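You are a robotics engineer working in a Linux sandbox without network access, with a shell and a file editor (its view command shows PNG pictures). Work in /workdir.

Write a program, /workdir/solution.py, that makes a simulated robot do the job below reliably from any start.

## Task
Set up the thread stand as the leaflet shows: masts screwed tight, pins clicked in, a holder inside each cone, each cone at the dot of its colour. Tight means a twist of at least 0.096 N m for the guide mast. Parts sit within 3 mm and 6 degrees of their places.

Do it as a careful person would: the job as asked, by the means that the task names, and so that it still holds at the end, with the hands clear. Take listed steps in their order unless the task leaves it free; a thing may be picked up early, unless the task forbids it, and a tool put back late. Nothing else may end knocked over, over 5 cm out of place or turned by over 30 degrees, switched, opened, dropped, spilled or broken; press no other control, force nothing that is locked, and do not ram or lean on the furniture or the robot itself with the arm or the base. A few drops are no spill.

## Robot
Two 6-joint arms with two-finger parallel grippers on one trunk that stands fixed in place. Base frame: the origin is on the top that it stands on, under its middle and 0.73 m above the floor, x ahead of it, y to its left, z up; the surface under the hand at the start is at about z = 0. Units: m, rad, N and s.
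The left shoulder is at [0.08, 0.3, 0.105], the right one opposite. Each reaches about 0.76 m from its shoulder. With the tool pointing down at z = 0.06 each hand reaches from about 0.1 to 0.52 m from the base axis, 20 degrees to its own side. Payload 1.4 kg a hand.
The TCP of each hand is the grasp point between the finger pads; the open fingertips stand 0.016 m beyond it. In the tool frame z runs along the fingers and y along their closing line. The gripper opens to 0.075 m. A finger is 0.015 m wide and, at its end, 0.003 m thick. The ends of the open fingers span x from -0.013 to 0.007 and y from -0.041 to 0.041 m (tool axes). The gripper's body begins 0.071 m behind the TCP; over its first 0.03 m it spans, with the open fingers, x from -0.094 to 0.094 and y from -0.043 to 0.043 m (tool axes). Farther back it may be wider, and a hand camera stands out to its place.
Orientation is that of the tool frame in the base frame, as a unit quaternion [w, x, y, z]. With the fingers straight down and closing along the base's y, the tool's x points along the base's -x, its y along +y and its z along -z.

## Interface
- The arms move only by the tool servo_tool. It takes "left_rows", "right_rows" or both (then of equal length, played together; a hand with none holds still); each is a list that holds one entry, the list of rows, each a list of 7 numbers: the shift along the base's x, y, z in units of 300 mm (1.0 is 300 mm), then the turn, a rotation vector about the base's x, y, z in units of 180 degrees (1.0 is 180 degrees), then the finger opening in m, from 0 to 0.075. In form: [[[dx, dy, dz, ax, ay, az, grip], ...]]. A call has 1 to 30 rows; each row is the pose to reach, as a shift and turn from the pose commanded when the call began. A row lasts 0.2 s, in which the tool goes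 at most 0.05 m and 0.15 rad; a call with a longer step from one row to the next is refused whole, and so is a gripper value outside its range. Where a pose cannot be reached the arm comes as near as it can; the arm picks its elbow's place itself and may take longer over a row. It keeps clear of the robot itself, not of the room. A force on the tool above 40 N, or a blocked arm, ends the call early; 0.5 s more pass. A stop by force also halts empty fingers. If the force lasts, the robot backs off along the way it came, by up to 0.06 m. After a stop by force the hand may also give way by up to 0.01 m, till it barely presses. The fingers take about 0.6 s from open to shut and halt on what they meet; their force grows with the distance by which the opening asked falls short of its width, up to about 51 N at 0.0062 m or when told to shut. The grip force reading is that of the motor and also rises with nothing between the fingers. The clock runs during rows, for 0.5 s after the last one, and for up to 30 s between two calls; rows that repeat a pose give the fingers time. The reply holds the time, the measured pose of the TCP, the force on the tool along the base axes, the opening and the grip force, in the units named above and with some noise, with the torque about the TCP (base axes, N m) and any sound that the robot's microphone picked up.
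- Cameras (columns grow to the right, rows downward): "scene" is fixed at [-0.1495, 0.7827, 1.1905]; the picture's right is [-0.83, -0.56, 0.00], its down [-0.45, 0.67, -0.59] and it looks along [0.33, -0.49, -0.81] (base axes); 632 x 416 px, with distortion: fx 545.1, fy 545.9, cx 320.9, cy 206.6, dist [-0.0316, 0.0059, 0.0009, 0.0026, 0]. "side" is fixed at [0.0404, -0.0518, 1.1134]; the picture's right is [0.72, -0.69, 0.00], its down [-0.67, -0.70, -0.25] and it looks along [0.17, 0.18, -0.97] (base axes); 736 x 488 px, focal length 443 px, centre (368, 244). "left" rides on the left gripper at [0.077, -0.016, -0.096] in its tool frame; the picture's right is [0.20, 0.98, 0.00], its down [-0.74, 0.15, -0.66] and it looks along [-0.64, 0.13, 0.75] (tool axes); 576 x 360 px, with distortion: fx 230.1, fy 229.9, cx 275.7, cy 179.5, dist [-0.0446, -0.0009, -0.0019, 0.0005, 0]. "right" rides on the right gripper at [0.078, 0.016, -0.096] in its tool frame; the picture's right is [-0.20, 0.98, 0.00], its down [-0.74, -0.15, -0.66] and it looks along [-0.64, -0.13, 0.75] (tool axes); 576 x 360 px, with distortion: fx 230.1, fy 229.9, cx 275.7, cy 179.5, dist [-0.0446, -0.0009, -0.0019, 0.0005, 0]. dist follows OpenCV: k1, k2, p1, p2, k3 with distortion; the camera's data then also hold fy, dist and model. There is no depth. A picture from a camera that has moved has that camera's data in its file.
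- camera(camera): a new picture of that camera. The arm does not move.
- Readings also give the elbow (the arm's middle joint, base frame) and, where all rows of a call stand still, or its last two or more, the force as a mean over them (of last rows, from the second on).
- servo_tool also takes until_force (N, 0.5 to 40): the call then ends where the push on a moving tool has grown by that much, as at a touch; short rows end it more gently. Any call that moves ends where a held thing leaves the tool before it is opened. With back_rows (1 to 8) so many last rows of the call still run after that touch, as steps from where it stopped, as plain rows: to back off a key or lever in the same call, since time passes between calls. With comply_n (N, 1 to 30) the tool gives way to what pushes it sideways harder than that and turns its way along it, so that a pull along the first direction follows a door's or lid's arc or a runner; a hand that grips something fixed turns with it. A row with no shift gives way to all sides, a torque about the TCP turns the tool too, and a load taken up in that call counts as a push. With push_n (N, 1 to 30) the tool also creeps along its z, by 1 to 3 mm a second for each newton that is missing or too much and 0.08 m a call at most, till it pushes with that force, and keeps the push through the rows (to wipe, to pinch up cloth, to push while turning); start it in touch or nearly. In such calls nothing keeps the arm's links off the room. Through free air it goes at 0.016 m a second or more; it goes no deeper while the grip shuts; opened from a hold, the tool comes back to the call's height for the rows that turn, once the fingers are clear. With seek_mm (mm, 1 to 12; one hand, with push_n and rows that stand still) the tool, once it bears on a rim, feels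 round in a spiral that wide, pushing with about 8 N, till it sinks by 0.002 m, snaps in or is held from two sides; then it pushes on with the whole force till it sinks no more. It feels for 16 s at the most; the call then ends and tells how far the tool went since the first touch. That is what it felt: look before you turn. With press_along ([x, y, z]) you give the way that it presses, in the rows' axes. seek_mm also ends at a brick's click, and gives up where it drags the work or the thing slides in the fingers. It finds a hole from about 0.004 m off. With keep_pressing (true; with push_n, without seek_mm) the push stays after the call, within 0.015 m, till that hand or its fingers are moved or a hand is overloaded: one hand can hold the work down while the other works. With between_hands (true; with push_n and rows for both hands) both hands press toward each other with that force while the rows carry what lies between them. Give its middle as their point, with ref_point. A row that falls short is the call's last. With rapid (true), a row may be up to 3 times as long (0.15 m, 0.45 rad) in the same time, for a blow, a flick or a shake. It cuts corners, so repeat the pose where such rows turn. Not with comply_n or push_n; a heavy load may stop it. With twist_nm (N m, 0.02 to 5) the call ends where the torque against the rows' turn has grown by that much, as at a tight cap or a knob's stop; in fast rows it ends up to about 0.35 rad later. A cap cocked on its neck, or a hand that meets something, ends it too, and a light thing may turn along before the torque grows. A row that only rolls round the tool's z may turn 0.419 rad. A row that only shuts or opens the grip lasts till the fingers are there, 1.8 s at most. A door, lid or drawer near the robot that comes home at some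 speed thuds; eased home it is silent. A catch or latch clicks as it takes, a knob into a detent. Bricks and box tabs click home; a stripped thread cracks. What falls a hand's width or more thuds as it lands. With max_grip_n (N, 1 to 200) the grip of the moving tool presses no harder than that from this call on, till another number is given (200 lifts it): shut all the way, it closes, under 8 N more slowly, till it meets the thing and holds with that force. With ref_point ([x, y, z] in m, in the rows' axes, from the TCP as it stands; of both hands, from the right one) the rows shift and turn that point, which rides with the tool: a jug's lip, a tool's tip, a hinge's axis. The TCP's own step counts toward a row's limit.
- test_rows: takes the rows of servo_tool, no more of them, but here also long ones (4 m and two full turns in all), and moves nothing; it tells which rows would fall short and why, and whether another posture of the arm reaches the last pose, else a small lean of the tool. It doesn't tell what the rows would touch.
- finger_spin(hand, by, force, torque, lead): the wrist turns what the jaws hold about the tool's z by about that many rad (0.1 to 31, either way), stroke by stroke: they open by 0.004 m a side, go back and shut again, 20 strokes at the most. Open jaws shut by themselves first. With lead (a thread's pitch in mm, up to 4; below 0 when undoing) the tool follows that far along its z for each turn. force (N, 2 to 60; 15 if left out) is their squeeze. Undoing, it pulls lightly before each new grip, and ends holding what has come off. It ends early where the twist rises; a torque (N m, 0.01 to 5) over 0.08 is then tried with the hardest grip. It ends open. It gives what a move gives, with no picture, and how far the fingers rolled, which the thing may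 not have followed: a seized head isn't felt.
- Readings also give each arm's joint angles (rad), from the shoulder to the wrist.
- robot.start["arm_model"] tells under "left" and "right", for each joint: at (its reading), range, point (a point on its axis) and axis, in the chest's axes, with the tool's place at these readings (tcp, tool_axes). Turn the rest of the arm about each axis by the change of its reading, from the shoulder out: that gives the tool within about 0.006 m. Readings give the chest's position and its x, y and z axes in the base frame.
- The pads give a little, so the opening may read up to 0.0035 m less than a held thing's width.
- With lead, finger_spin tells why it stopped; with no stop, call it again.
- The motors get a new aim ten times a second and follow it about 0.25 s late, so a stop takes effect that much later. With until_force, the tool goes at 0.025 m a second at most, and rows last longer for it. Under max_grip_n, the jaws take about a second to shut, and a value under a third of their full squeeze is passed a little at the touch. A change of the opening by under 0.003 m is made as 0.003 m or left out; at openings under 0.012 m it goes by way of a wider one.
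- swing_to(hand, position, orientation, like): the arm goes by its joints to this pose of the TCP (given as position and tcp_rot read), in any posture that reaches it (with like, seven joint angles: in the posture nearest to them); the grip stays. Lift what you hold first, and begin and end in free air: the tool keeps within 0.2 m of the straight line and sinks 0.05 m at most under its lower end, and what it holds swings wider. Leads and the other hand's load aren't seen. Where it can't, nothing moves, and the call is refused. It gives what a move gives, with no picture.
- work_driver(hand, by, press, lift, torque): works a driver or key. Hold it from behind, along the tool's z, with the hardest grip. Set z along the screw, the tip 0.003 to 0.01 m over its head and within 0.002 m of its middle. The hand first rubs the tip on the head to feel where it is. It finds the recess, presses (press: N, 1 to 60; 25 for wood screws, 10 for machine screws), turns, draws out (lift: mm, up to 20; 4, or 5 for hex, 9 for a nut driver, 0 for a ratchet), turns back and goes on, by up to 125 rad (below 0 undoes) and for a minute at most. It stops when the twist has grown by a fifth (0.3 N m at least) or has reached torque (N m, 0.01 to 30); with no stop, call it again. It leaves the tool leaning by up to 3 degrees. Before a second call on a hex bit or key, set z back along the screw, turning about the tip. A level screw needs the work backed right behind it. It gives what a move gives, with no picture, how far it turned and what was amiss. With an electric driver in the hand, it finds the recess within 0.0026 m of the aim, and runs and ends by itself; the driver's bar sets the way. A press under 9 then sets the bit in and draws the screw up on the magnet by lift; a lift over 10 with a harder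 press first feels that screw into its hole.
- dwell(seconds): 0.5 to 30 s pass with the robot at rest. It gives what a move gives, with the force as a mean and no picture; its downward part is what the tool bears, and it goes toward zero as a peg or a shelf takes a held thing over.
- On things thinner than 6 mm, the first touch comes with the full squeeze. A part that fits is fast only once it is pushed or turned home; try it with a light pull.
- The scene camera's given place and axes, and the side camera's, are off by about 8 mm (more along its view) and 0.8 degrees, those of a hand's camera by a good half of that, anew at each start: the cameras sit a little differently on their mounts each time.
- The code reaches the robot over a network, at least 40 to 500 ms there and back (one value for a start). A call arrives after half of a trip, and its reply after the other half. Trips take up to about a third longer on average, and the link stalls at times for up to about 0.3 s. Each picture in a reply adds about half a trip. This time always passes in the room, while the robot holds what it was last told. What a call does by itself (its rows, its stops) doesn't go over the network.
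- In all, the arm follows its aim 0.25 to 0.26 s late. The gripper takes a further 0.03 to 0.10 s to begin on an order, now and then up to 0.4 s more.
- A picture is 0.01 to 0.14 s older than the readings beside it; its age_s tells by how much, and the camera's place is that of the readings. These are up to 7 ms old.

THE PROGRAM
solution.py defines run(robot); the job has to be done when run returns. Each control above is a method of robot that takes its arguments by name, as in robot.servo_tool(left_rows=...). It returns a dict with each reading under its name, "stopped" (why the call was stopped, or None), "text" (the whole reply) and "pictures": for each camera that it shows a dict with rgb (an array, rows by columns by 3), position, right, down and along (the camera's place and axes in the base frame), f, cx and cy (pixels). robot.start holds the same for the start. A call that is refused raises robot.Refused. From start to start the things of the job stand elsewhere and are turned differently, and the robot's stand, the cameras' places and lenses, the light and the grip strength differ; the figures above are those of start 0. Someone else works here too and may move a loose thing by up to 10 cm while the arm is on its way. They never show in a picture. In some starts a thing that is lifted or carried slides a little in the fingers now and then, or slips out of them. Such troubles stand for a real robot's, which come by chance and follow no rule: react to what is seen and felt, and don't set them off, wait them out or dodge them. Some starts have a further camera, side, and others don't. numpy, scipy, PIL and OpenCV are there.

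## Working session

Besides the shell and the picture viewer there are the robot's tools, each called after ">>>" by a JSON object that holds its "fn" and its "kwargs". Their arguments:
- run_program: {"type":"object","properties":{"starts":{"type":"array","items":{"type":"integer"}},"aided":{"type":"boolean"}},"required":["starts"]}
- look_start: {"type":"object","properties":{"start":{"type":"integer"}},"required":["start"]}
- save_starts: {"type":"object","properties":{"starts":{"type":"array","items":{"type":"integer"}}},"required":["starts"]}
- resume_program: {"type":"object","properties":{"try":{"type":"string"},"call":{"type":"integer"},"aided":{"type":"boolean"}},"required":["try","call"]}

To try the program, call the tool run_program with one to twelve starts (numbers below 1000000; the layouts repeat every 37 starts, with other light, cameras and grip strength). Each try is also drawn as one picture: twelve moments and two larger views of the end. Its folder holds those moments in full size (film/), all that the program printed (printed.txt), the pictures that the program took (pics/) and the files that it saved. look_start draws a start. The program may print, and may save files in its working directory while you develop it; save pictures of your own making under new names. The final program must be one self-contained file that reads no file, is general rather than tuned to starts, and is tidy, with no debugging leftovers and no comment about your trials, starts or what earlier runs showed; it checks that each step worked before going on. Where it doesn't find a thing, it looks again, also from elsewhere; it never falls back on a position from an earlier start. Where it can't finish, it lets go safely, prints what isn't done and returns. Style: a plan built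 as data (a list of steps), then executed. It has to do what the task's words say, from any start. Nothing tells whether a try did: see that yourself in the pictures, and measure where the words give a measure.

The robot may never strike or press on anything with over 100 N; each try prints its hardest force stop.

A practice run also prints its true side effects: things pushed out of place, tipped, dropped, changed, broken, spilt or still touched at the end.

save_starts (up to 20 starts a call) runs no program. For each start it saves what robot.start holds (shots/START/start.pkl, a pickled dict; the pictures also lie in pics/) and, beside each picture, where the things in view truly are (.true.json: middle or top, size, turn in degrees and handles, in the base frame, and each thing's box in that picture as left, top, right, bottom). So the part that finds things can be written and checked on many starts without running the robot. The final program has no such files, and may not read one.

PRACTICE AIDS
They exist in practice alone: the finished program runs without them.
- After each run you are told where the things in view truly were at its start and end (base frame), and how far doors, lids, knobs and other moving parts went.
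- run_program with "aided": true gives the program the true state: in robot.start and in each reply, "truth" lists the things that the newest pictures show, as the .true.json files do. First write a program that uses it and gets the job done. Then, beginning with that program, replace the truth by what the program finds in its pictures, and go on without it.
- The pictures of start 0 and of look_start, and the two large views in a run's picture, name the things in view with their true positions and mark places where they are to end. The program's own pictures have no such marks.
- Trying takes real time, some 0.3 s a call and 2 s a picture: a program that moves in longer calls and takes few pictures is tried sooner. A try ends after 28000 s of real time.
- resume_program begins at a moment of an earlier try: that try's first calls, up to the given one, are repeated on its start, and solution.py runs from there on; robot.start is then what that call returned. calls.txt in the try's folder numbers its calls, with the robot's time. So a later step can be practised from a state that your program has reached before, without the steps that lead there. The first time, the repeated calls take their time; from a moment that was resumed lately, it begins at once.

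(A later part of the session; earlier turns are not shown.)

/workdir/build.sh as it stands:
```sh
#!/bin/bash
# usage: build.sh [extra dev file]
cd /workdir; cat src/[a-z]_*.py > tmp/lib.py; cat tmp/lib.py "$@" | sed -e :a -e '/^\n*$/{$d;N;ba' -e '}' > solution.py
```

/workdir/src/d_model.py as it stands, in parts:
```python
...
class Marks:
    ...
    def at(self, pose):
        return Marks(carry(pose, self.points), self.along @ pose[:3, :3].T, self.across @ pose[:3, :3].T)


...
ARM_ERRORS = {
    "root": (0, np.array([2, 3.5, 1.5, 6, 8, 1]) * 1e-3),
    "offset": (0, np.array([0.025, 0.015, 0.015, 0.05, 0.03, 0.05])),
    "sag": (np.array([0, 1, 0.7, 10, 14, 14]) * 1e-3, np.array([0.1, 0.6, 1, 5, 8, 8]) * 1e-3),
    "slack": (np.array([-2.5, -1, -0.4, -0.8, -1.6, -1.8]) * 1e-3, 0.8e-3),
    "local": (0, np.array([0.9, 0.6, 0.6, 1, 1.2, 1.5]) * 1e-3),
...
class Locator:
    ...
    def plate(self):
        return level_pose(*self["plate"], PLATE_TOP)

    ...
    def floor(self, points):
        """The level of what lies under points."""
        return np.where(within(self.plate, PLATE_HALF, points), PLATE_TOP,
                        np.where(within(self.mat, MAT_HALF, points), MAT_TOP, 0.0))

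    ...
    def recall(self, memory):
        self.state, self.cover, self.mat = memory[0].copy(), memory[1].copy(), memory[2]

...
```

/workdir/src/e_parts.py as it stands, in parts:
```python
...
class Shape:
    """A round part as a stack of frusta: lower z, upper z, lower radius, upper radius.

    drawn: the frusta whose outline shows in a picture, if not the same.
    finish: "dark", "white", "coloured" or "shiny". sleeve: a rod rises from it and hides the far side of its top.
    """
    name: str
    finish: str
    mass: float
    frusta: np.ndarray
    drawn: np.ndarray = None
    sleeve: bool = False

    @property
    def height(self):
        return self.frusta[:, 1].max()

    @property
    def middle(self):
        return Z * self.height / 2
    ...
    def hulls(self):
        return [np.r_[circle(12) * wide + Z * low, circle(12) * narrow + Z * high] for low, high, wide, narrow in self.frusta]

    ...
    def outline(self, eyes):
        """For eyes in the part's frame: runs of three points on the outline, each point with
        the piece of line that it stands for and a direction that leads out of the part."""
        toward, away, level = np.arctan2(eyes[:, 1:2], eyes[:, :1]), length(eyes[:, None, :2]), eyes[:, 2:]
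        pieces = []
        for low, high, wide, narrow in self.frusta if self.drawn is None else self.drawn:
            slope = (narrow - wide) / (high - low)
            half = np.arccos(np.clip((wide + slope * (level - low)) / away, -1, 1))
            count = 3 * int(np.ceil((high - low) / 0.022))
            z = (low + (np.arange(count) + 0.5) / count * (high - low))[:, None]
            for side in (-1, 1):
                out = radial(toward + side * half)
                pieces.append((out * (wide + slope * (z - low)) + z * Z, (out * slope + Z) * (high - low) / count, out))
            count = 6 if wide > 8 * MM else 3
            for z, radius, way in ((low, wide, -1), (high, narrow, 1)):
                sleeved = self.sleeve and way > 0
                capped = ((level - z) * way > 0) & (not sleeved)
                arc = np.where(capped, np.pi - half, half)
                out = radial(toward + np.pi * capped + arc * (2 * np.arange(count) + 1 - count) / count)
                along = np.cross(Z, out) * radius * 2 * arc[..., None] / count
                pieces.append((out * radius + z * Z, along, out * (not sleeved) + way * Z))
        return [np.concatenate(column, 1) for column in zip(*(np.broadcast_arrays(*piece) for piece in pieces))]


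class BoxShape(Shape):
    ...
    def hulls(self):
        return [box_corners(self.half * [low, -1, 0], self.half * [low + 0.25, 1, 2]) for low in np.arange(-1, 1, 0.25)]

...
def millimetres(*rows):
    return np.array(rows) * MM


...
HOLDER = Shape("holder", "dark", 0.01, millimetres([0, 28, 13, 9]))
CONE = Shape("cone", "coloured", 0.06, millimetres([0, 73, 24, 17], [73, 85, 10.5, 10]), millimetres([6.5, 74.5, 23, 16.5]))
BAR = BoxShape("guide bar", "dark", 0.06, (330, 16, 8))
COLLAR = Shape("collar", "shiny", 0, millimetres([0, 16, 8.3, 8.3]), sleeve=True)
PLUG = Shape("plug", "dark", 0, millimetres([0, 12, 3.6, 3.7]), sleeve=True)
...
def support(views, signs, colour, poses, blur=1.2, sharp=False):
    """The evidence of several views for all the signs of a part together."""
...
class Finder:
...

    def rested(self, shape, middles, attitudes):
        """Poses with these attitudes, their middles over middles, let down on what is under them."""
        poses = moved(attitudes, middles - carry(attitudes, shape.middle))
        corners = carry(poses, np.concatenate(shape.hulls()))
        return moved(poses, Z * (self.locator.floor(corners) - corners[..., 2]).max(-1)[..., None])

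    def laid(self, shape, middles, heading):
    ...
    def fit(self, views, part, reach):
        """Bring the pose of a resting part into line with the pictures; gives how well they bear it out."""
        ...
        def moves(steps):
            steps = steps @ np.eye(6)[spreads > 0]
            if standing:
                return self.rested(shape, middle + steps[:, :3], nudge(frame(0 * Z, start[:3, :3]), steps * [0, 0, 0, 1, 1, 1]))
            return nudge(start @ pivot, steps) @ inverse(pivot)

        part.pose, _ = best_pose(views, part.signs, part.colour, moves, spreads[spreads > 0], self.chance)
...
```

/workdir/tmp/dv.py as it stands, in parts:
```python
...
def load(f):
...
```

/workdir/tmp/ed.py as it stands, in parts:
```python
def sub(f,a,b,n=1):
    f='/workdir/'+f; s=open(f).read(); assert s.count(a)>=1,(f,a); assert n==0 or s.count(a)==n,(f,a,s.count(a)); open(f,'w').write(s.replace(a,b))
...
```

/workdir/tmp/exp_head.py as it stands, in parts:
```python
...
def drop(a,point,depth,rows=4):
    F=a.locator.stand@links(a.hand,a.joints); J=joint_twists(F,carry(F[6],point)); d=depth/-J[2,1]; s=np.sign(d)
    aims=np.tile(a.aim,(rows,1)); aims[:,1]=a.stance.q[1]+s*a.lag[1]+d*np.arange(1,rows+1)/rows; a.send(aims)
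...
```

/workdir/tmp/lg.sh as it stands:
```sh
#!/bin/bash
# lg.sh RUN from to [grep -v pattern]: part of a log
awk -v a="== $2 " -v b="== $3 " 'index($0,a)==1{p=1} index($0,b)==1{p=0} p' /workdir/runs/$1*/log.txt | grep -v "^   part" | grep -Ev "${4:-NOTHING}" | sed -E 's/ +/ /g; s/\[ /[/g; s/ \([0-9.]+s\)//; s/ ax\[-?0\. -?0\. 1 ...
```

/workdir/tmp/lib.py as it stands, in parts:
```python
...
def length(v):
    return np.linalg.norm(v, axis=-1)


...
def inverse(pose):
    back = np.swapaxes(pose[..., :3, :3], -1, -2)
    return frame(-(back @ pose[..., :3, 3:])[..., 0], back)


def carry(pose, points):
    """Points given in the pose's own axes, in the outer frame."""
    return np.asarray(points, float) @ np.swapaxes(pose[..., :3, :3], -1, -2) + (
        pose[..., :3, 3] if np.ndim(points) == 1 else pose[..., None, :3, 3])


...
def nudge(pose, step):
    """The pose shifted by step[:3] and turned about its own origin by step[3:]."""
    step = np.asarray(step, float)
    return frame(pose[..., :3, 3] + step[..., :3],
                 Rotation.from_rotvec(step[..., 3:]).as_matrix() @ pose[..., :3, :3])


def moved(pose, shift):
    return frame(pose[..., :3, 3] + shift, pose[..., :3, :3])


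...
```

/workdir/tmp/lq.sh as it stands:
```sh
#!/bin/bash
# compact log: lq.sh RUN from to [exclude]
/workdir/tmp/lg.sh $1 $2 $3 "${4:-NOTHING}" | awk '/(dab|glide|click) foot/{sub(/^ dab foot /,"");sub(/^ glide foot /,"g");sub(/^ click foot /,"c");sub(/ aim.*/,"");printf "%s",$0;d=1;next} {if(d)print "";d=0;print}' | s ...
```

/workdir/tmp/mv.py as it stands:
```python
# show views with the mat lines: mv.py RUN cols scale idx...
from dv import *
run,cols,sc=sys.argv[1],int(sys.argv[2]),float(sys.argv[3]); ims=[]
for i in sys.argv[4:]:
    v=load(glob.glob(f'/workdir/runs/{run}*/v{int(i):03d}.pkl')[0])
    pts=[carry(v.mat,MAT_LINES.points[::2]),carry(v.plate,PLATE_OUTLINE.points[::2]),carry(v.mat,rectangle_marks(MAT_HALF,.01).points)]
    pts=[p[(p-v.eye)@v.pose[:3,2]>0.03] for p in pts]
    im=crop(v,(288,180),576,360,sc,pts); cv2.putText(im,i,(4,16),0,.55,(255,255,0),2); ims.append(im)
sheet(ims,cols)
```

```bash
cd /workdir && cat src/d_model.py
```

```text
# ---------------------------------------------------------------- the plate, the mat and the hand
# The plate's frame lies in the middle of its top, x toward the studs. The mat's lies in its middle.

MAT_TOP, MAT_HALF = 0.009, np.array([0.165, 0.44])
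MAT_GRID, GRID_START = 0.05, 0.4253
PLATE_TOP, PLATE_HALF = 0.027, np.array([0.06, 0.18])
STATIONS = np.arange(-2, 3) * 0.068
DOTS = np.array([[-0.04885, y, 0.0002] for y in STATIONS])
HOLES = np.array([[-0.0119, y, -0.00015] for y in STATIONS])
DOT_RADIUS, HOLE_RADIUS = 0.00665, 0.00407
STUDS = np.array([[0.042, y, 0] for y in (-0.15, 0.15)])
OPEN = 0.075

# A finger in the tool's frame, y counted from its pad: level z, front x, back x, thickness.
FINGER = np.array([[16, 5, -7, 3], [0, 5, -25, 7], [-20, 5, -42, 13], [-40, 5, -68, 25], [-50, 5, -95, 32],
                   [-66, 5, -95, 32]]) * MM
# The outline of a fingertip as the hand's camera sees it, from the pad's back to the outer side.
FINGERTIP = np.array([[-15.2, 0.1, 4], [-5.2, 0.1, 14.7], [4.4, 0.3, 15.1], [5.6, 2.5, 15.2], [5.7, 5.2, 0]]) * MM


@dataclass
class Marks:
    """Points on the lines of a body, with the lines' direction and the way across them."""
    points: np.ndarray
    along: np.ndarray
    across: np.ndarray

    def __add__(self, other):
        return Marks(np.r_[self.points, other.points], np.r_[self.along, other.along],
                     np.r_[self.across, other.across])

    def where(self, keep):
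        return Marks(self.points[keep], self.along[keep], self.across[keep])

    def at(self, pose):
        return Marks(carry(pose, self.points), self.along @ pose[:3, :3].T, self.across @ pose[:3, :3].T)


def join(marks):
    first, *rest = marks
    return sum(rest, first)


def line_marks(start, end, across, pitch, trim=0.0):
    start, end = np.asarray(start, float), np.asarray(end, float)
    along, size = unit(end - start), length(end - start)
    count = max(1, int((size - 2 * trim) / pitch))
    places = trim + (np.arange(count) + 0.5) * (size - 2 * trim) / count
    return Marks(start + places[:, None] * along, np.tile(along, (count, 1)), np.tile(across, (count, 1)))


def ring_marks(middles, radius, count=16):
    """Circles, the way across pointing inward."""
    ring = circle(count)
    return join(Marks(middle + radius * ring, np.cross(Z, ring), -ring) for middle in middles)


def rectangle_marks(half, pitch, z=0.0):
    """A rectangle's sides, the way across pointing outward."""
    corners = np.array([[1, -1, 0], [1, 1, 0], [-1, 1, 0], [-1, -1, 0]]) * np.r_[half, 0] + z * Z
    return join(line_marks(a, b, unit(np.cross(b - a, Z)), pitch, 3 * MM)
                for a, b in zip(corners, np.roll(corners, -1, 0)))


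def box_corners(low, high):
    return lattice(*zip(low, high))


PLATE_PRINT = ring_marks(DOTS, DOT_RADIUS)
PLATE_BORES = ring_marks(HOLES, HOLE_RADIUS)
PLATE_OUTLINE = rectangle_marks(PLATE_HALF, 5 * MM)
MAT_LINES = join([line_marks([x, -0.43, 0], [x, 0.43, 0], X, 0.01) for x in span(0.15, MAT_GRID)]
                 + [line_marks([-0.15, y, 0], [0.15, y, 0], Y, 0.01) for y in np.arange(18) * MAT_GRID - GRID_START])


def fingertip_marks(opening):
    marks = []
    for side in (1, -1):
        outline = (FINGERTIP + Y * opening / 2) * [1, side, 1]
        inward = np.array([Y * side, Y * side, -Z, -Y * side])
        marks += [line_marks(a, b, way, 1.5 * MM, 0.8 * MM) for a, b, way in zip(outline, outline[1:], inward)]
    return join(marks)


def hand_hulls(opening):
    """Convex pieces that make up what the hand's own camera sees of the hand."""
    pieces = [box_corners([-0.095, -0.062, -0.088], [0.014, 0.062, -0.054])]
    for side, pair in itertools.product((1, -1), zip(FINGER, FINGER[1:])):
        pieces.append(np.concatenate([box_corners([back, opening / 2, z], [front, opening / 2 + thick, z])
                                      for z, front, back, thick in pair]) * [1, side, 1])
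    return pieces


def level_pose(x, y, yaw, z):
    return moved(turn(2, yaw), np.stack(np.broadcast_arrays(x, y, z), -1))


def within(pose, half, points, margin=0.0):
    """Whether points lie over the rectangle with this pose and half size."""
    return (abs(carry(inverse(pose), points)[..., :2]) < half + margin).all(-1)


# ---------------------------------------------------------------- where the hands truly are

@dataclass
class Stance:
    """An arm as read: joint angles, the way each joint last moved, the load and the opening."""
    q: np.ndarray
    heading: np.ndarray
    load: float = 0.0
    opening: float = OPEN


# What makes an arm's readings wrong: usual value and spread, joint by joint or as a twist.
ARM_ERRORS = {
    "root": (0, np.array([2, 3.5, 1.5, 6, 8, 1]) * 1e-3),
    "offset": (0, np.array([0.025, 0.015, 0.015, 0.05, 0.03, 0.05])),
    "sag": (np.array([0, 1, 0.7, 10, 14, 14]) * 1e-3, np.array([0.1, 0.6, 1, 5, 8, 8]) * 1e-3),
    "slack": (np.array([-2.5, -1, -0.4, -0.8, -1.6, -1.8]) * 1e-3, 0.8e-3),
    "local": (0, np.array([0.9, 0.6, 0.6, 1, 1.2, 1.5]) * 1e-3),
    "mount": (0, np.array([0.005] * 3 + [0.008] * 3)),
}
LOCAL_RANGE = 0.3


def point_lever(offset):
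    """How a twist about a point moves what lies at offset from it."""
    return np.block([[np.eye(3), np.cross(offset, np.eye(3))], [np.zeros((3, 3)), np.eye(3)]])


class Locator:
    """One Kalman filter for the poses of plate and robot and for the errors of both arms.

    The mat stays where it is first seen: all else is reckoned from it.
    """

    def __init__(self, mounts):
        self.mounts = mounts
        blocks = {"plate": (np.zeros(3), 0.1), "stand": (np.zeros(6), np.array([0.03, 0.03, 0.003, 0.015, 0.015, 0.06]))}
        blocks.update({(hand, name): (np.zeros(6) + usual, spread)
                       for hand in HANDS for name, (usual, spread) in ARM_ERRORS.items()})
        ends = np.cumsum([len(usual) for usual, _ in blocks.values()])
        self.at = {key: slice(end - len(blocks[key][0]), end) for key, end in zip(blocks, ends)}
        self.state = np.concatenate([usual for usual, _ in blocks.values()])
        self.cover = np.diag(np.concatenate([0 * usual + spread for usual, spread in blocks.values()]) ** 2)
        self.mat = None
        self.last_seen = {hand: np.zeros(6) for hand in HANDS}

    def __getitem__(self, key):
        return self.state[self.at[key]]

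    @property
    def plate(self):
        return level_pose(*self["plate"], PLATE_TOP)

    def base(self, hand):
        """The robot's base frame as it holds for one arm: neither the stand nor the arm's root is quite true."""
        root = frame(arm_root(hand))
        return nudge(np.eye(4), self["stand"]) @ nudge(root, self[hand, "root"]) @ inverse(root)

    def links(self, hand, joints):
        return self.base(hand) @ links(hand, joints)

    def floor(self, points):
        """The level of what lies under points."""
        return np.where(within(self.plate, PLATE_HALF, points), PLATE_TOP,
                        np.where(within(self.mat, MAT_HALF, points), MAT_TOP, 0.0))

    def restart_plate(self, place):
        """Forget what was known of the plate's pose and begin again from place."""
        at = self.at["plate"]
        self.state[at] = place
        self.cover[at], self.cover[:, at] = 0, 0
        self.loosen_plate(0.1, 0.3)

    def remember(self):
        return self.state.copy(), self.cover.copy(), self.mat

    def recall(self, memory):
        self.state, self.cover, self.mat = memory[0].copy(), memory[1].copy(), memory[2]

    def loosen_plate(self, shift, angle):
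        self.cover[self.at["plate"], self.at["plate"]] += np.diag([shift, shift, angle]) ** 2

    def nearness(self, hand, q):
        return np.exp(-length(q - self.last_seen[hand]) / LOCAL_RANGE)[..., None]

    def causes(self, hand, stance):
        """The factor that goes with each kind of joint error."""
        return {"offset": np.ones(6), "sag": weight_torques(hand, stance.q, stance.load), "slack": stance.heading,
                "local": self.nearness(hand, stance.q) * np.ones(6)}

    def joint_error(self, hand, stance):
        return sum(factor * self[hand, name] for name, factor in self.causes(hand, stance).items())

    def true_joints(self, hand, stance):
        return stance.q + self.joint_error(hand, stance)

    def mount(self, hand):
        return nudge(self.mounts[hand], self[hand, "mount"])

    def camera(self, hand, stance):
        return self.base(hand) @ forward(hand, self.true_joints(hand, stance)) @ self.mount(hand)

    def arrive(self, hand, q):
        """Let the error that belongs to one posture fade on the way to another."""
        at, keep = self.at[hand, "local"], 0.95 * self.nearness(hand, q)
        self.state[at] *= keep
        self.cover[at] *= keep
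        self.cover[:, at] *= keep
        self.cover[at, at] += np.diag((1 - keep ** 2) * ARM_ERRORS["local"][1] ** 2)
        self.last_seen[hand] = q

    def levers(self, hand, stance):
        """How the state moves the camera against each body: a twist about the camera per element."""
        frames = self.links(hand, self.true_joints(hand, stance))
        eye = (frames[6] @ self.mount(hand))[:3, 3]
        hand_lever = np.zeros((6, len(self.state)))
        hand_lever[:, self.at[hand, "mount"]] = np.kron(np.eye(2), frames[6, :3, :3])
        mat_lever = hand_lever.copy()
        for name, factor in self.causes(hand, stance).items():
            mat_lever[:, self.at[hand, name]] = joint_twists(frames, eye) * factor
        mat_lever[:, self.at["stand"]] = point_lever(eye - self["stand"][:3])
        mat_lever[:, self.at[hand, "root"]] = point_lever(eye - frames[0, :3, 3]) @ np.kron(np.eye(2), self.base(hand)[:3, :3])
        plate_lever = mat_lever.copy()
        plate_lever[:, self.at["plate"]] = -point_lever(eye - self.plate[:3, 3])[:, [0, 1, 5]]
        return {"hand": hand_lever, "mat": mat_lever, "plate": plate_lever}

    def doubt(self, hand, stance):
        """By what angle the sight of the hand's camera may be off."""
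        lever = self.levers(hand, stance)["plate"] * np.c_[[4, 4, 4, 1, 1, 1]]
        return np.sqrt(np.trace(lever @ self.cover @ lever.T) / 3)

    def centre_mat(self, views):
        """Shift the mat by whole squares to where the pictures show it."""
        squares = lattice(span(0.4, MAT_GRID / 2), span(0.7, MAT_GRID / 2), [0])
        points, votes = carry(self.mat, squares), 0
        for view in views:
            colours = sample(cv2.blur(view.rgb, (3, 3)), view.project(points)) + 1e-3
            plain = view.sees(points) & (length(points - view.eye) < 0.5) & ~self.behind_plate(view, points)
            votes = votes + plain * (mat_coloured(colours) - 0.6)
        shifts = lattice(span(0.2, MAT_GRID), span(0.2, MAT_GRID), [0])
        scores = [votes[within(frame(shift), MAT_HALF, squares)].sum() for shift in shifts]
        self.mat = self.mat @ frame(shifts[np.argmax(scores)])

    def behind_plate(self, view, points):
        sight = view.eye + (points - view.eye) * (PLATE_TOP - view.eye[2]) / (MAT_TOP - view.eye[2])
        return within(self.plate, PLATE_HALF, sight, 4 * MM) | within(self.plate, PLATE_HALF, points, 4 * MM)

    def fit(self, view, hand, stance, measure, reaches):
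        """Correct the state by what measure(reach) finds in the picture.

        It yields a body, points of it, their normals in the picture, the offsets in pixels
        at which they are found, and the spread of those.
        """
        before = self.state.copy()
        for reach in reaches:
            view.pose = self.camera(hand, stance)
            levers = self.levers(hand, stance)
            slopes, misses, spreads = [np.zeros((0, len(before)))], [[]], [[]]
            for body, points, normals, offsets, spread in measure(reach):
                pull = view.gradient(points, normals)
                slopes.append(-np.c_[pull, np.cross(points - view.eye, pull)] @ levers[body])
                misses.append(offsets)
                spreads.append(np.full(len(points), spread))
            slope, miss, spread = np.concatenate(slopes), np.concatenate(misses), np.concatenate(spreads)
            total = miss + slope @ (self.state - before)
            for scale in (0.5, 0.25, 0.15):
                weight = 1 / (1 + (miss / (scale * reach)) ** 2) ** 2 / spread ** 2
                cover = np.linalg.solve(np.eye(len(before)) + self.cover @ (slope.T * weight) @ slope, self.cover)
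                self.state = before + cover @ (slope.T @ (weight * total))
                miss = total - slope @ (self.state - before)
        self.cover = (cover + cover.T) / 2
        view.pose = self.camera(hand, stance)

    def plate_edges(self, view, reach):
        outline = PLATE_OUTLINE.at(self.plate)
        marks = (PLATE_PRINT + PLATE_BORES).at(self.plate) + outline.where(
            dot(view.eye - outline.points, outline.across) < 0)
        pixels, normals = view.across(marks.points, marks.along, marks.across)
        offsets, steps = find_edges(view.whiteness, pixels, normals, reach)
        bright = sample(view.whiteness, pixels + (offsets[:, None] - 2) * normals)
        seen = view.sees(marks.points) & (length(marks.points - view.eye) < 0.5)
        good = seen & (steps > 0.12 * bright) & (bright > 0.45)
        view.plate_seen, view.plate_met = seen.sum(), (good & (abs(offsets) < 1)).sum()
        return "plate", marks.points[good], normals[good], offsets[good], 1.0

    def mat_lines(self, view, reach):
        marks = MAT_LINES.at(self.mat)
        marks = marks.where(view.sees(marks.points) & ~self.behind_plate(view, marks.points)
                            & (length(marks.points - view.eye) < 0.42))
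        pixels, normals = view.across(marks.points, marks.along, marks.across)
        offsets, heights = find_ridges(view.light, pixels, normals, reach)
        tint = profiles(view.rgb, pixels, normals, 4, smear=3) + 1e-3
        good = (heights > 0.04) & (heights < 0.45) & mat_coloured(tint).all(1)
        view.mat_seen, view.mat_met = mat_coloured(tint).all(1).sum(), (good & (abs(offsets) < 1)).sum()
        return "mat", marks.points[good], normals[good], offsets[good], 1.5

    def fingertips(self, view, hand, stance, reach):
        marks = fingertip_marks(stance.opening).at(view.pose @ inverse(self.mount(hand)))
        pixels, normals = view.across(marks.points, marks.along, marks.across)
        offsets, steps = find_edges(view.whiteness, pixels, normals, reach)
        behind = view.on_level(pixels - 4 * normals, PLATE_TOP)
        bright = sample(view.whiteness, pixels + (offsets[:, None] - 2.5) * normals)
        good = within(self.plate, PLATE_HALF, behind, -4 * MM) & (steps > 0.15 * bright)
        return "hand", marks.points[good], normals[good], offsets[good], 1.5


def mat_coloured(rgb):
    red, green, blue = np.moveaxis(np.log(rgb), -1, 0)
    return (red - green > 0.06) & (red - green < 0.45) & (abs(green - blue - 0.02) < 0.2) & (green < -0.35)


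def spots_on_white(view):
    """Round dark or coloured spots on a bright ground: their pixels and colours against that ground."""
    rgb, whiteness = view.rgb, view.whiteness
    ground = cv2.morphologyEx(whiteness, cv2.MORPH_CLOSE, cv2.getStructuringElement(cv2.MORPH_ELLIPSE, (41, 41)))
    dark = (whiteness < 0.68 * ground) & (ground > 0.5)
    count, labels, stats, middles = cv2.connectedComponentsWithStats(dark.astype(np.uint8))
    pixels, tints = [], []
    for label in range(1, count):
        left, top, width, height, area = stats[label]
        if not 4 <= area <= 1500 or not sample(view.depth, middles[label]):
            continue
        rows, columns = np.nonzero(labels[top:top + height, left:left + width] == label)
        small, large = np.linalg.eigvalsh(np.cov(columns, rows) + np.eye(2) / 12)
        if area < 0.9 * 4 * np.pi * np.sqrt(small * large) or large > 9 * small:
            continue
        around = middles[label] + circle(16)[:, :2] * (np.array([width, height]) * 0.6 + 3)
        pixels.append(middles[label])
        tints.append(np.log(sample(rgb, middles[label]) / np.median(sample(rgb, around) + 1e-3, 0)))
    return np.reshape(pixels, (-1, 2)), np.reshape(tints, (-1, 3))


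def match_plate(view, hues):
    """Find the plate's dots and holes anywhere in a picture.

    Gives the plate's place, the points that were found, their pixels and the hues of the
    dots, or None. While hues is None all five dots have to show.
    """
    pixels, tints = spots_on_white(view)
    colours = chroma(tints)
    spots = view.on_level(pixels, PLATE_TOP)[:, :2] @ [1, 1j]
    points = np.r_[DOTS, HOLES]
    model = points[:, :2] @ [1, 1j]
    alike = (abs(colours) > 0.3)[None] | (np.arange(10) >= 5)[:, None]
    if hues is not None:
        alike[:5] &= abs(np.angle(colours[None] / hues[:, None])) < 0.45
    best, most = None, 0
    for (i, a), (j, b) in itertools.combinations(np.argwhere(alike[:5]), 2):
        scale = (spots[b] - spots[a]) / (model[j] - model[i]) if i != j else 0
        if not 0.85 < abs(scale) < 1.18:
            continue
        gaps = np.where(alike, abs((spots[a] + scale * (model - model[i]))[:, None] - spots), 1)
        found = gaps.min(1) < 0.013
        score = np.sum(1 - gaps.min(1)[found] / 0.03)
        if score > most and (found[:5].all() and found[5:].sum() > 1 if hues is None else found.sum() > 2):
            middle, which = spots[a] - scale * model[i], gaps.argmin(1)
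            place = [middle.real, middle.imag, np.angle(scale)]
            best, most = (place, points[found], pixels[which[found]], colours[which[:5]]), score
    return best


def match_grid(view, plate):
    """The place of the mat that fits the lines in a picture best, up to whole squares."""
    ridge = cv2.GaussianBlur(view.light, (0, 0), 0.8) - cv2.GaussianBlur(view.light, (0, 0), 2.5)
    on_mat = mat_coloured(cv2.blur(view.rgb, (3, 3))) & (view.depth > 1)
    rows, columns = np.nonzero(cv2.erode(on_mat.astype(np.uint8), np.ones((7, 7), np.uint8)))
    points = view.on_level(np.c_[np.r_[columns, 0], np.r_[rows, 0]], MAT_TOP)[:-1]
    keep = (length(points - view.eye) < 0.35) & ~within(plate, PLATE_HALF, points, 0.02)
    weights = np.clip(ridge[rows, columns][keep], -0.05, 0.05)
    places = (points[keep, :2] - plate[:2, 3]) @ [1, 1j]

    def best_phase(values):
        bins = (values / MAT_GRID * 25 % 25).astype(int) % 25
        votes = np.bincount(bins, weights, 25) / np.sqrt(np.bincount(bins, minlength=25) + 20)
        return votes.max(), (votes.argmax() + 0.5) * MAT_GRID / 25

    fits = [(*best_phase(turned.real), *best_phase(turned.imag), yaw)
            for yaw in span(0.5, 0.006) for turned in [places * np.exp(-1j * yaw)]]
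    _, x, _, y, yaw = max(fits, key=lambda fit: fit[0] + fit[2])
    return np.r_[plate[:2, 3] + carry(turn(2, yaw), [x, y + GRID_START % MAT_GRID, 0])[:2], yaw]


class Eyes:
    """Takes in the pictures of the hands' cameras and keeps the locator true."""

    def __init__(self, start):
        self.lenses = {hand: View(start["pictures"][hand]) for hand in HANDS}
        self.locator = Locator({hand: inverse(read_pose(start, hand)) @ self.lenses[hand].pose for hand in HANDS})
        self.dot_colours = None
        self.whites = {}

    def hide_near(self, view, hand, hulls):
        """Leave out bodies that ride with the hand."""
        tool = view.pose @ inverse(self.locator.mount(hand))
        for hull in hulls:
            view.hide_hull(carry(tool, hull), 4 if hand in self.whites else 8)

    def lens(self, hand, opening):
        """A view from the origin that tells which way the hand's camera can see."""
        lens = self.lenses[hand]
        lens.pose, lens.depth[12:-12, 12:-12] = np.eye(4), 9
        self.hide_near(lens, hand, hand_hulls(opening))
        return lens

    def take_in(self, view, hand, stance, spheres, held=()):
        """Give the view its true pose, and tell whether that could be done.

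        spheres: what may stand in the way. held: hulls of what the hand holds, in the tool's frame.
        """
        locator = self.locator
        locator.arrive(hand, stance.q)
        locator.loosen_plate(0.1 * MM, 0.0005)
        view.pose = locator.camera(hand, stance)
        view.plate_seen = view.plate_met = view.mat_seen = view.mat_met = 0
        self.hide_near(view, hand, hand_hulls(stance.opening))
        view.hide_behind(spheres)
        view.depth_to_held = view.depth.copy()
        self.hide_near(view, hand, held)
        view.white = self.whites.get(hand, view.white)
        if locator.doubt(hand, stance) > 0.012:
            self.find_plate(view, hand, stance, anew=not self.whites)
        if locator.doubt(hand, stance) > 0.025 or not (hand in self.whites or view.plate_met):
            return False
        if hand not in self.whites:
            points = carry(locator.plate, lattice(span(0.05, 0.005), span(0.17, 0.005), [0]))
            colours = sample(view.raw, view.project(points[view.sees(points)]))
            view.white = self.whites[hand] = np.median(colours[colours.sum(1) >= np.median(colours.sum(1))], 0)

        def measure(reach, plate=True):
            if plate:
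                yield locator.plate_edges(view, reach)
            if locator.mat is not None:
                yield locator.mat_lines(view, reach)
            if not held and stance.opening > 0.06:
                yield locator.fingertips(view, hand, stance, max(reach * 1.5, 3))

        before, reaches, gridless = locator.remember(), (7, 5, 3, 2.5), locator.mat is None
        if gridless:
            locator.mat = level_pose(*match_grid(view, locator.plate), MAT_TOP)
        locator.fit(view, hand, stance, measure, reaches)
        if gridless and view.mat_met < max(40, 0.5 * view.mat_seen):
            locator.recall(before)
            locator.fit(view, hand, stance, measure, reaches)
        elif view.plate_seen > 40 and view.plate_met < 0.3 * view.plate_seen:
            locator.recall(before)
            locator.fit(view, hand, stance, lambda reach: measure(reach, plate=False), reaches)
            self.find_plate(view, hand, stance, anew=True)
        return True

    def find_plate(self, view, hand, stance, anew):
        """Look for the plate all over the picture and fit to it; anew: it may be anywhere."""
        locator = self.locator
        match = match_plate(view, self.dot_colours)
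        if match is None:
            return
        place, points, pixels, colours = match
        before = locator.remember()
        if anew:
            locator.restart_plate(place)

        def spots(reach):
            for normal in np.eye(2):
                true = carry(locator.plate, points)
                yield "plate", true, np.tile(normal, (len(true), 1)), (pixels - view.project(true)) @ normal, 3.0

        locator.fit(view, hand, stance, spots, (200, 50, 20))
        locator.fit(view, hand, stance, lambda reach: [locator.plate_edges(view, reach)], (5, 3))
        if view.plate_met < max(40, 0.4 * view.plate_seen):
            locator.recall(before)
            view.pose, view.plate_met = locator.camera(hand, stance), 0
        elif self.dot_colours is None:
            self.dot_colours = colours
```

```bash
cd /workdir && ./build.sh >/dev/null; cd tmp && python rp.py 035_start104 150 | cut -c1-2600 | tr '|' '\n' | grep -E "[0-9]l |left|stand" | tr '\n' '|'; python mv.py 035_start104 2 1 22 23 113 136
```

```text
0l 0/0 0/0 | 1l 0/0 0/0 | 2l 0/0 0/0 | 3l 0/0 0/0 | 4l 0/0 0/0 | 5l 316/319 73/126 | 6l 244/244 101/136 | 7l 273/274 106/174 | 8l 190/219 89/128 | 9l 258/261 40/62 | 15l 0/0 0/0 | 20l 16/16 181/229 | 22l 0/0 94/109 | 23l 0/0 103/118 | 24l 0/0 39/54 | 25l 0/0 24/26 | 30l 31/32 211/263 | 31l 73/74 161/205 | 112l 0/0 57/74 | 113l 0/16 118/153 | 114l 0/0 88/108 | 115l 0/0 82/98 | 116l 0/0 63/67 | 117l 0/0 52/56 | 118l 0/0 94/110 | 119l 0/0 84/101 | 120l 55/72 93/161 | 121l 77/104 103/179 | 127l 0/0 12/18 | 128l 0/0 51/101 | 129l 0/0 1/3 | 130l 0/0 0/0 | 131l 10/13 142/200 | 132l 0/0 53/58 | 133l 0/0 6/8 | 134l 0/0 2/4 | 135l 0/0 40/44 | 136l 42/77 162/227 | 137l 0/0 215/247 | 138l 9/23 178/218 | 139l 0/0 77/116 |stand [ -4.7  -6.9  -1.5   1.2 -12.2  35.9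]|('left', 'root') [ 0.3 -5.  -0.6 -1.5 -7.3  0. ]|('left', 'offset') [  2.4   1.6   0.9 -26.   29.9 -72.2]|('left', 'sag') [ 0.   0.9  1.7  4.  17.5 14. ]|('left', 'slack') [-2.9 -1.  -0.3 -0.8 -1.8 -1.7]|('left', 'local') [ 0.2  0.   0.1  0.3  0.4 -0.4]|('left', 'mount') [ 4.5 -3.   1.4 -1.2 -4.5  2.1]|
```

View /workdir/tmp/m.png

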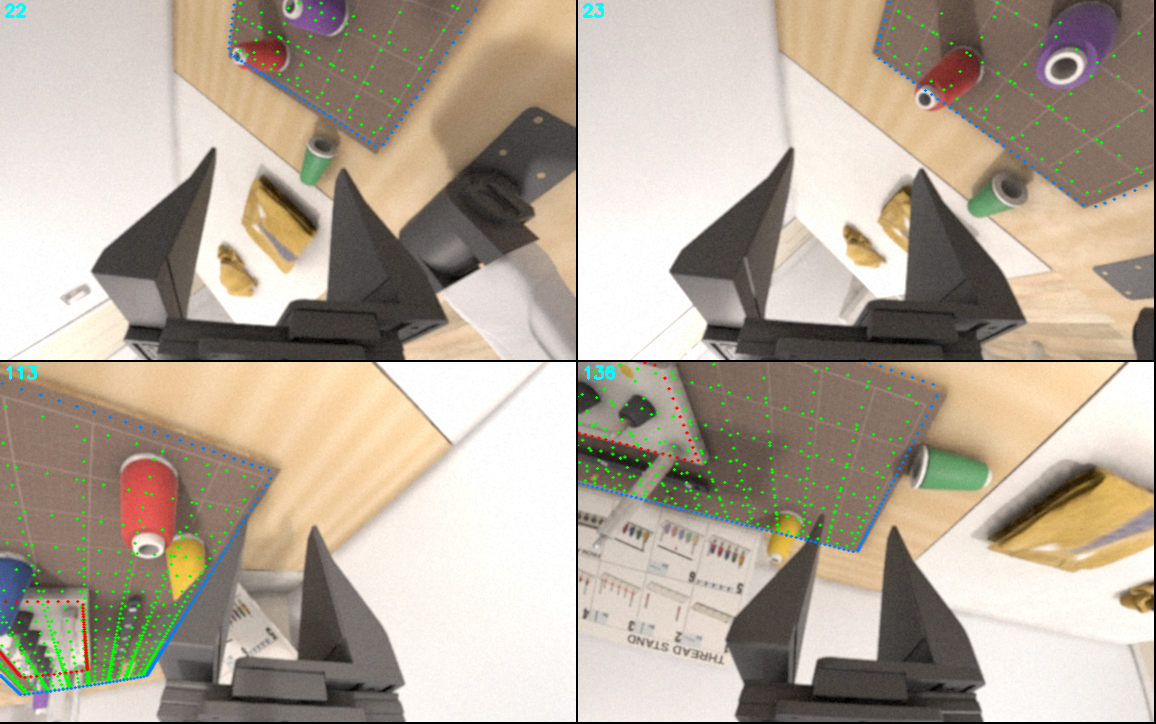

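```bash
cd /workdir && for s in 86 83 76 82 74 100; do echo "## $s"; tmp/lq.sh 035_start$s 18 19 "^ *v[0-9]+ |refind|inspect|watch|settle|close|place_for|\] regard|put (left|right)|pick " | cut -c1-700 | head -12; done; echo "## 104"; tmp/lq.sh 035_start104 18 19 "^ *v[0-9]+ |refind|inspect|watch|settle|close|place_for|\] regard|put (left|right)|pick " | cut -c1-620 | head -14
```

```text
## 86
== 18 put the guide bar on the masts (1 of 1) call 812 t1796 real 3105 cpu 71 mem 303
 first_leg -> left lean 24 at [2. -0. 8.6] skew 0.00 to [323.3 31.7 162. ] goal
 first_leg -> left lean 24 at [2. -0. 8.6] skew 0.00 to [323.5 31.7 162. ] goal
 truth: held believed [43. -2.1 169.8] bar[42. -2. 169.]t0
 regard -> foot[-0.9 -0.1 15.5] ax[91.6 0.1 -40.1] w15.4
[42.5 -0.4 152.3][41.7 -0.2 153.7][41.7 -0.5 146.3]g[41.5 0.2 139.8]g[41.3 -0. 135.8]g[42.2 -0.1 133.5]
 truth: held believed [43.4 -1.6 138.5] bar[42. 0. 139.]t0
 regard -> foot[-1.1 -0.3 15.8] ax[91.7 0.5 -39.8] w15.4
 put -> off [1.3 -1.8 -0.7] -0.7] [-0.6 -0.5 0. ]
 [834 t1838] release off [1.3 -1.8 -0.7]
## 83
== 18 put the guide bar on the masts (1 of 1) call 742 t1550 real 2422 cpu 99 mem 299
 first_leg -> left lean 16 at [1.4 -0. 8.8] skew 0.00 to [243.6 68.6 162. ] goal
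 first_leg -> left lean 16 at [1.4 -0. 8.8] skew 0.00 to [244. 68.6 162. ] goal
 truth: held believed [41.8 1.1 167.3] bar[41. 0. 168.]t0
 regard -> foot[-2.7 0.1 12.5] ax[95.9 0.8 -28.4] w15.2
[42.2 -1.6 150.9][41.4 -0.2 154.7][41.4 -1.1 147.6]g[41.9 -0.1 141.1]g[41. -1.2 137.2]g[41.9 -0.3 135.1]
 truth: held believed [42.9 0.5 138.5] bar[42. 1. 139.]t0
 regard -> foot[-3. 0.1 12.7] ax[95.9 0.8 -28.5] w15.2
 put -> off [0.9 0.1 -0.5] -0.5] [-0.1 -0.1 -0.2]
 [764 t1590] release off [0.9 0.1 -0.5]
## 76
== 18 put the guide bar on the masts (1 of 1) call 693 t1423 real 2319 cpu 76 mem 298
 first_leg -> left lean 24 at [2. -0. 8.6] skew 0.00 to [331.1 95.1 162. ] goal
 first_leg -> left lean 24 at [2. -0. 8.6] skew 0.00 to [331.5 95.1 162. ] goal
 truth: held believed [43.8 -1.3 169.5] bar[44. -1. 171.]t0
 regard -> foot[-1.9 0.3 12.2] ax[91.2 0.1 -41. ] w15.2
[44.2 -0.4 151.4][41.6 -0.5 153.5][41.7 0.1 147.7]g[42. -0. 140.8]g[42.7 0. 137.2]g[42.6 0.4 134.2]
 truth: held believed [42.6 -0.4 138.2] bar[42. 0. 139.]t0
 regard -> foot[-2.2 0.4 12.2] ax[91.4 0.1 -40.7] w15.2
 put -> off [0.8 -0.6 -0.6] -0.6] [0. -0.3 0.3]
 [715 t1461] release off [0.8 -0.6 -0.6]
## 82
== 18 put the guide bar on the masts (1 of 1) call 738 t1639 real 2664 cpu 73 mem 280
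 first_leg -> right lean 40 at [-69.2 0. 7.8] skew 0.00 to [214.1 257.5 162. ] goal
 first_leg -> right lean 40 at [-69.2 0. 7.8] skew 0.00 to [214. 257.5 162. ] goal
 truth: held believed [42.9 -3.7 157.9] bar[41. -2. 158.]t1
 regard -> foot[-55. -0. 52.8] ax[77.9 0. -62.7] w15.5
[38.2 -3.7 152.5][43.5 0. 151.4][41. 0.7 153.1][42.7 -0. 144.7]g[43. -0.6 137.1]g[43.2 -1.6 136.1]g[42.7 -1.6 135. ]
 truth: held believed [43.1 -3.3 139.3] bar[42. -1. 139.]t0
 regard -> foot[-54.7 0.4 52.5] ax[78.1 -0.7 -62.5] w15.5
!!! put the guide bar on the masts (1 of 1): the guide bar is not down on both pegs
 truth: held believed [43. -2.4 172.7] bar[42. -1. 172.]t1
 regard -> foot[-54.6 0.5 53. ] ax[77.7 -0.8 -63. ] w15.5
[39.5 -3.2 151.9][40.9 -0.1 152.3][42.6 0.3 152.1][42.8 -0. 147.9]g[43.2 -0.1 137.9]g[43. -0.7 137. ]g[42.8 -1.5 135. ]
## 74
== 18 put the guide bar on the masts (1 of 1) call 836 t1801 real 2751 cpu 154 mem 293
 first_leg -> right lean 24 at [-2. 0. 8.6] skew 0.00 to [296.8 52.7 162. ] goal
 first_leg -> right lean 24 at [-2. 0. 8.6] skew 0.00 to [297. 52.8 162. ] goal
 truth: held believed [42.4 -0.2 164.1] bar[43. 0. 164.]t1
 regard -> foot[-3.3 -0.3 11.7] ax[-91.7 1. 39.9] w15.5
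[42.4 0.6 147.8][42.2 0.2 151.8][42.4 -0.3 144.2]g[42.8 0.2 136.6]g[42.5 0.6 134.9]g[42.6 0.4 134. ]
 truth: held believed [42.1 1.3 138.5] bar[42. 0. 139.]t1
 regard -> foot[-3.6 -0.3 12. ] ax[-91.9 1.2 39.5] w15.5
 put -> off [0.1 1.8 -0.7] -0.7] [0.7 -0.5 0.1]
 [860 t1850] release off [0.1 1.8 -0.7]
## 100
== 18 put the guide bar on the masts (1 of 1) call 1302 t3113 real 3701 cpu 277 mem 325
 first_leg -> left lean 16 at [-32.6 0. 8.8] skew 0.00 to [203.7 113.2 162. ] goal
 first_leg -> left lean 16 at [-32.6 0. 8.8] skew 0.00 to [203.7 112.9 162. ] goal
 truth: held believed [40.3 -1.7 168.2] bar[40. 1. 170.]t1
 regard -> foot[28.3 0.1 4.7] ax[-96.1 -0.1 27.7] w15.1
[40.6 0.6 154.5][42.7 -1. 154.5][43.1 1.5 154.7][41.6 0.4 146.5]g[41.5 1. 144.5]g[42.2 0.3 142.8]g[42. -0.7 134. ]
 truth: held believed [41.9 -0.4 137.3] bar[42. 0. 139.]t0
 regard -> foot[28. -0. 4.7] ax[-96.1 0. 27.7] w14.9
 put -> off [0.1 0.2 -1.5] -1.5] [-0.1 -0.3 -0.1]
 [1327 t3158] release off [0.1 0.2 -1.5]
## 104
== 18 put the guide bar on the masts (1 of 1) call 808 t1631 real 2449 cpu 95 mem 299
 first_leg -> right lean -24 at [-2. 0. 8.6] skew 0.00 to [338.5 -99. 162. ] goal
 first_leg -> right lean -24 at [-2. 0. 8.6] skew 0.00 to [338.7 -98.9 162. ] goal
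 truth: held believed [40.6 -5.1 171.8] bar[42. -5. 171.]t1
 regard -> foot[-3.7 0.1 11. ] ax[90.6 1.6 42.3] w15.2
[41. -4.6 152.1][41.6 -0.5 154.6][42.5 1.1 150.6][42. -0.5 150.9][41.7 0.3 151.4][41.7 -1.9 150.9][42.9 -0.1 150.8][41. 1. 150.9][40.3 -0.5 150.7][43.2 -1.5 150.9][42.2 2. 151.2][43.9 1.4 151. ][40.8 2.3 150.6][41.9 -1.1 150.9][42.6 -2.9 150.7][44.1 0.1 150.6][40.7 -2.3 150.6][42.6 3.3 150.7][39.4 1.2 150.4][40.9 -0.3 150.4][44.5 -2.6 150.6][41.3 -4.1 150.4][40.6 4.4 151. ][43.4 2.6 150.6][39.5 -1.3 150.5][42.2 1. 150.6]
!!! put the guide bar on the masts (1 of 1): the guide bar does not find its seat
 truth: held believed [39.7 -2.6 167.1] bar[40. -2. 167.]t1
 regard -> foot[-3.6 0.1 11. ] ax[90.6 1.2 42.4] w15.2
[40.1 -4.2 152.6][41.8 0.2 154.2][43. 0.4 150.4][41.2 -0.3 150.4][43.3 -1.2 150.5][42.2 0.5 150.5][41.7 -1.2 150.3][41.4 1.6 150.5][43.1 2.6 150.6][42.2 -0.9 150.7][40.8 0.6 150.3][41.8 -2.5 150.4][40.6 -1.8 150.7][42.3 2.2 150.5][43.3 -0.2 150.4][43.4 -2.3 150.5][41.3 2.8 150.8][39.7 -0.3 150.9][44. 1.1 150. ][39.7 1.7 150.2][42.9 1.3 150.4][41.3 -4.2 150.6][42. 0. 150.5][43. -2.9 150.2][44.3 -1.5 149.7][42.6 4. 150.5]
!!! put the guide bar on the masts (1 of 1): the guide bar does not find its seat
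 truth: held believed [40.5 -2.7 166.3] bar[42. -2. 166.]t1
 regard -> foot[-3.5 0.1 11. ] ax[90.5 1.1 42.6] w15.2
[40.6 -4.1 152.9][41.8 0.1 155.3][42.3 0. 150.8][42.1 -0.5 150.6][41.3 0.8 150.7][41.9 1.2 150.5][40.9 -1.5 150.5][43.3 -1.3 150.2][43.3 1.3 150.3][41.8 -2.6 150.4][40.9 -0.4 150.6][42.7 2.9 150.4][40.8 2.6 150.5][43. -0.5 150.1][40.4 1. 150.4][42.6 -1.3 150.3][44.4 0.5 149.6][42.6 -3.1 150.4][41.7 2.2 150.4][40.1 -0.2 150.3][40.1 -3.2 150.4][44.6 -2.2 149.7][43.3 2.7 150.3][42.3 4.5 150.2][42.6 0.3 150.5][39.3 -1.8 150.4]
```

```bash
cd /workdir && cat > tmp/p_.py <<'E'
from ed import *
# outline
f='src/e_parts.py'
sub(f,'''"coloured" or "shiny". sleeve: a rod rises from it and hides the far side of its top.''','''"coloured" or "shiny". covered: the end, -1 or 1, whose face is hidden by something else.''')
sub(f,"    sleeve: bool = False","    covered: int = 0")
sub(f,'''                sleeved = self.sleeve and way > 0
                capped = ((level - z) * way > 0) & (not sleeved)
''','''                capped = ((level - z) * way > 0) & (way != self.covered)
''')
sub(f,"out * (not sleeved) + way * Z))","out * (way * slope if way == self.covered else 1) + way * Z))")
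sub(f,"sleeve=True","covered=1",2)
sub(f,"millimetres([6.5, 74.5, 23, 16.5]))","millimetres([6.5, 74.5, 23, 16.5]), -1)")
sub(f,'''            return nudge(start @ pivot, steps) @ inverse(pivot)
''','''            poses = nudge(start @ pivot, steps) @ inverse(pivot)
            return moved(poses, Z * np.maximum(self.drop(shape, poses) * -1, 0)[:, None]) if part.propped else poses
''')
sub(f,'''        poses = moved(attitudes, middles - carry(attitudes, shape.middle))
        corners = carry(poses, np.concatenate(shape.hulls()))
        return moved(poses, Z * (self.locator.floor(corners) - corners[..., 2]).max(-1)[..., None])
''','''        poses = moved(attitudes, middles - carry(attitudes, shape.middle))
        return moved(poses, Z * self.sunk(shape, poses))
''')
sub(f,'''    def rested(self''','''    def sunk(self, shape, poses):
        """How deep a part in these poses would lie in the table, the mat or the plate."""
        corners = carry(poses, np.concatenate(shape.hulls()))
        return (self.locator.floor(corners) - corners[..., 2]).max(-1, keepdims=True)

    def rested(self''')
sub(f,"np.maximum(self.drop(shape, poses) * -1, 0)[:, None])","np.maximum(self.sunk(shape, poses), 0))")
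# wider reach
f='src/d_model.py'
sub(f,'''        elif view.plate_seen > 40 and view.plate_met < 0.3 * view.plate_seen:
''','''            return True
        if view.mat_seen > 30 and view.mat_met < 0.35 * view.mat_seen:
            locator.recall(before)
            locator.loosen_arm(hand)
            locator.fit(view, hand, stance, measure, (15, 11, *reaches))
            if view.mat_met < 0.55 * view.mat_seen:
                locator.recall(before)
                locator.fit(view, hand, stance, measure, reaches)
        if view.plate_seen > 40 and view.plate_met < 0.3 * view.plate_seen:
''')
sub(f,'''    def nearness(self''','''    def loosen_arm(self, hand):
        for name, share in (("local", 5), ("offset", 0.1), ("root", 0.2)):
            self.cover[self.at[hand, name], self.at[hand, name]] += np.diag((share * ARM_ERRORS[name][1]) ** 2)

    def nearness(self''')
E
cd tmp && python p_.py && cd .. && ./build.sh >/dev/null && cd tmp && cat > a_.py <<'E'
from dv import *
for i in (103,104,110,116,122,128):
    v=load(f'/workdir/runs/035_start74/v{i:03d}.pkl')
    for n,T,c in v.parts:
        if n=='cone' and length(T[:3,3]-[.487,.418,.024])<.02: print(i,support([v],(CONE,),c,T[None],2)[:,0],support([v],(CONE,),c,T[None],3)[:,0])
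for i in (140,141):
    v=load(f'/workdir/runs/035_start74/v{i:03d}.pkl')
    for n,T,c in v.parts:
        if n=='cone' and length(T[:3,3]-[.287,.3,.0])<.02: print(i,support([v],(CONE,),c,T[None],2)[:,0],support([v],(CONE,),c,T[None],3)[:,0])
E
python a_.py; cat rg.py; python rg.py 035_start89:27 035_start100:58 035_start100:76
```

```text
103 [100.6 270.2 270.2] [134.8 270.2 270.2]
104 [ 47.4 202.8 308.2] [ 65.  202.8 308.2]
110 [ 53.9 185.4 260.3] [ 66.7 167.3 260.3]
116 [ 36.6 170.4 265.6] [ 59.2 112.7 265.6]
122 [ 66.6 189.5 263.5] [ 93.7 189.5 263.5]
128 [ 50.2 188.8 264.7] [ 51.7 170.3 264.7]
140 [ 68.4 233.5 233.5] [ 91.2 233.5 233.5]
141 [ 92.7 257.5 323.7] [125.3 257.5 323.7]
# show regard results: rg.py RUN:idx ...   (red: before, green: after as logged / refit)
from rp import *
ims=[]
for a in sys.argv[1:]:
    run,i=a.split(':'); v=load(glob.glob(f'/workdir/runs/{run}*/v{int(i):03d}.pkl')[0]); sh=SH[v.held[0]]; H=v.held[1]
    v.depth[3:-3,3:-3]=9
    for hull in hand_hulls(v.opening): v.hide_hull(carry(v.tool,hull),4)
    new=pose_in_hand(v,v.tool,Part(sh,None,v.held[2]),H,np.random.default_rng(0)); print(a,H[:3,3]*1000,new[:3,3]*1000,new[:3,2]*100)
    def out(s,T): p,pc,_=s.outline(carry(inverse(T),v.eye)[None]); return carry(T,p[0][length(pc[0])>0])
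    pts=[np.concatenate([out(s,v.tool@T) for s in TELLTALES[sh]]) for T in(new,H)]
    w=50 if sh is PIN else 80; im=crop(v,carry(v.tool@H,Z*.008),w,w,320/w,pts); cv2.putText(im,a[-6:],(4,16),0,.55,(255,255,0),2); ims.append(im)
sheet(ims,5)
035_start89:27 [32.9  1.4 84.7] [43.7  1.3 79. ] [-53.6  -1.5 -84.4]
035_start100:58 [37.3 -0.  29.4] [36.9 -0.8 29.7] [-81.8   1.4 -57.5]
035_start100:76 [35.8  0.  32.8] [36.3 -0.2 32.3] [-81.2   0.2 -58.4]
```

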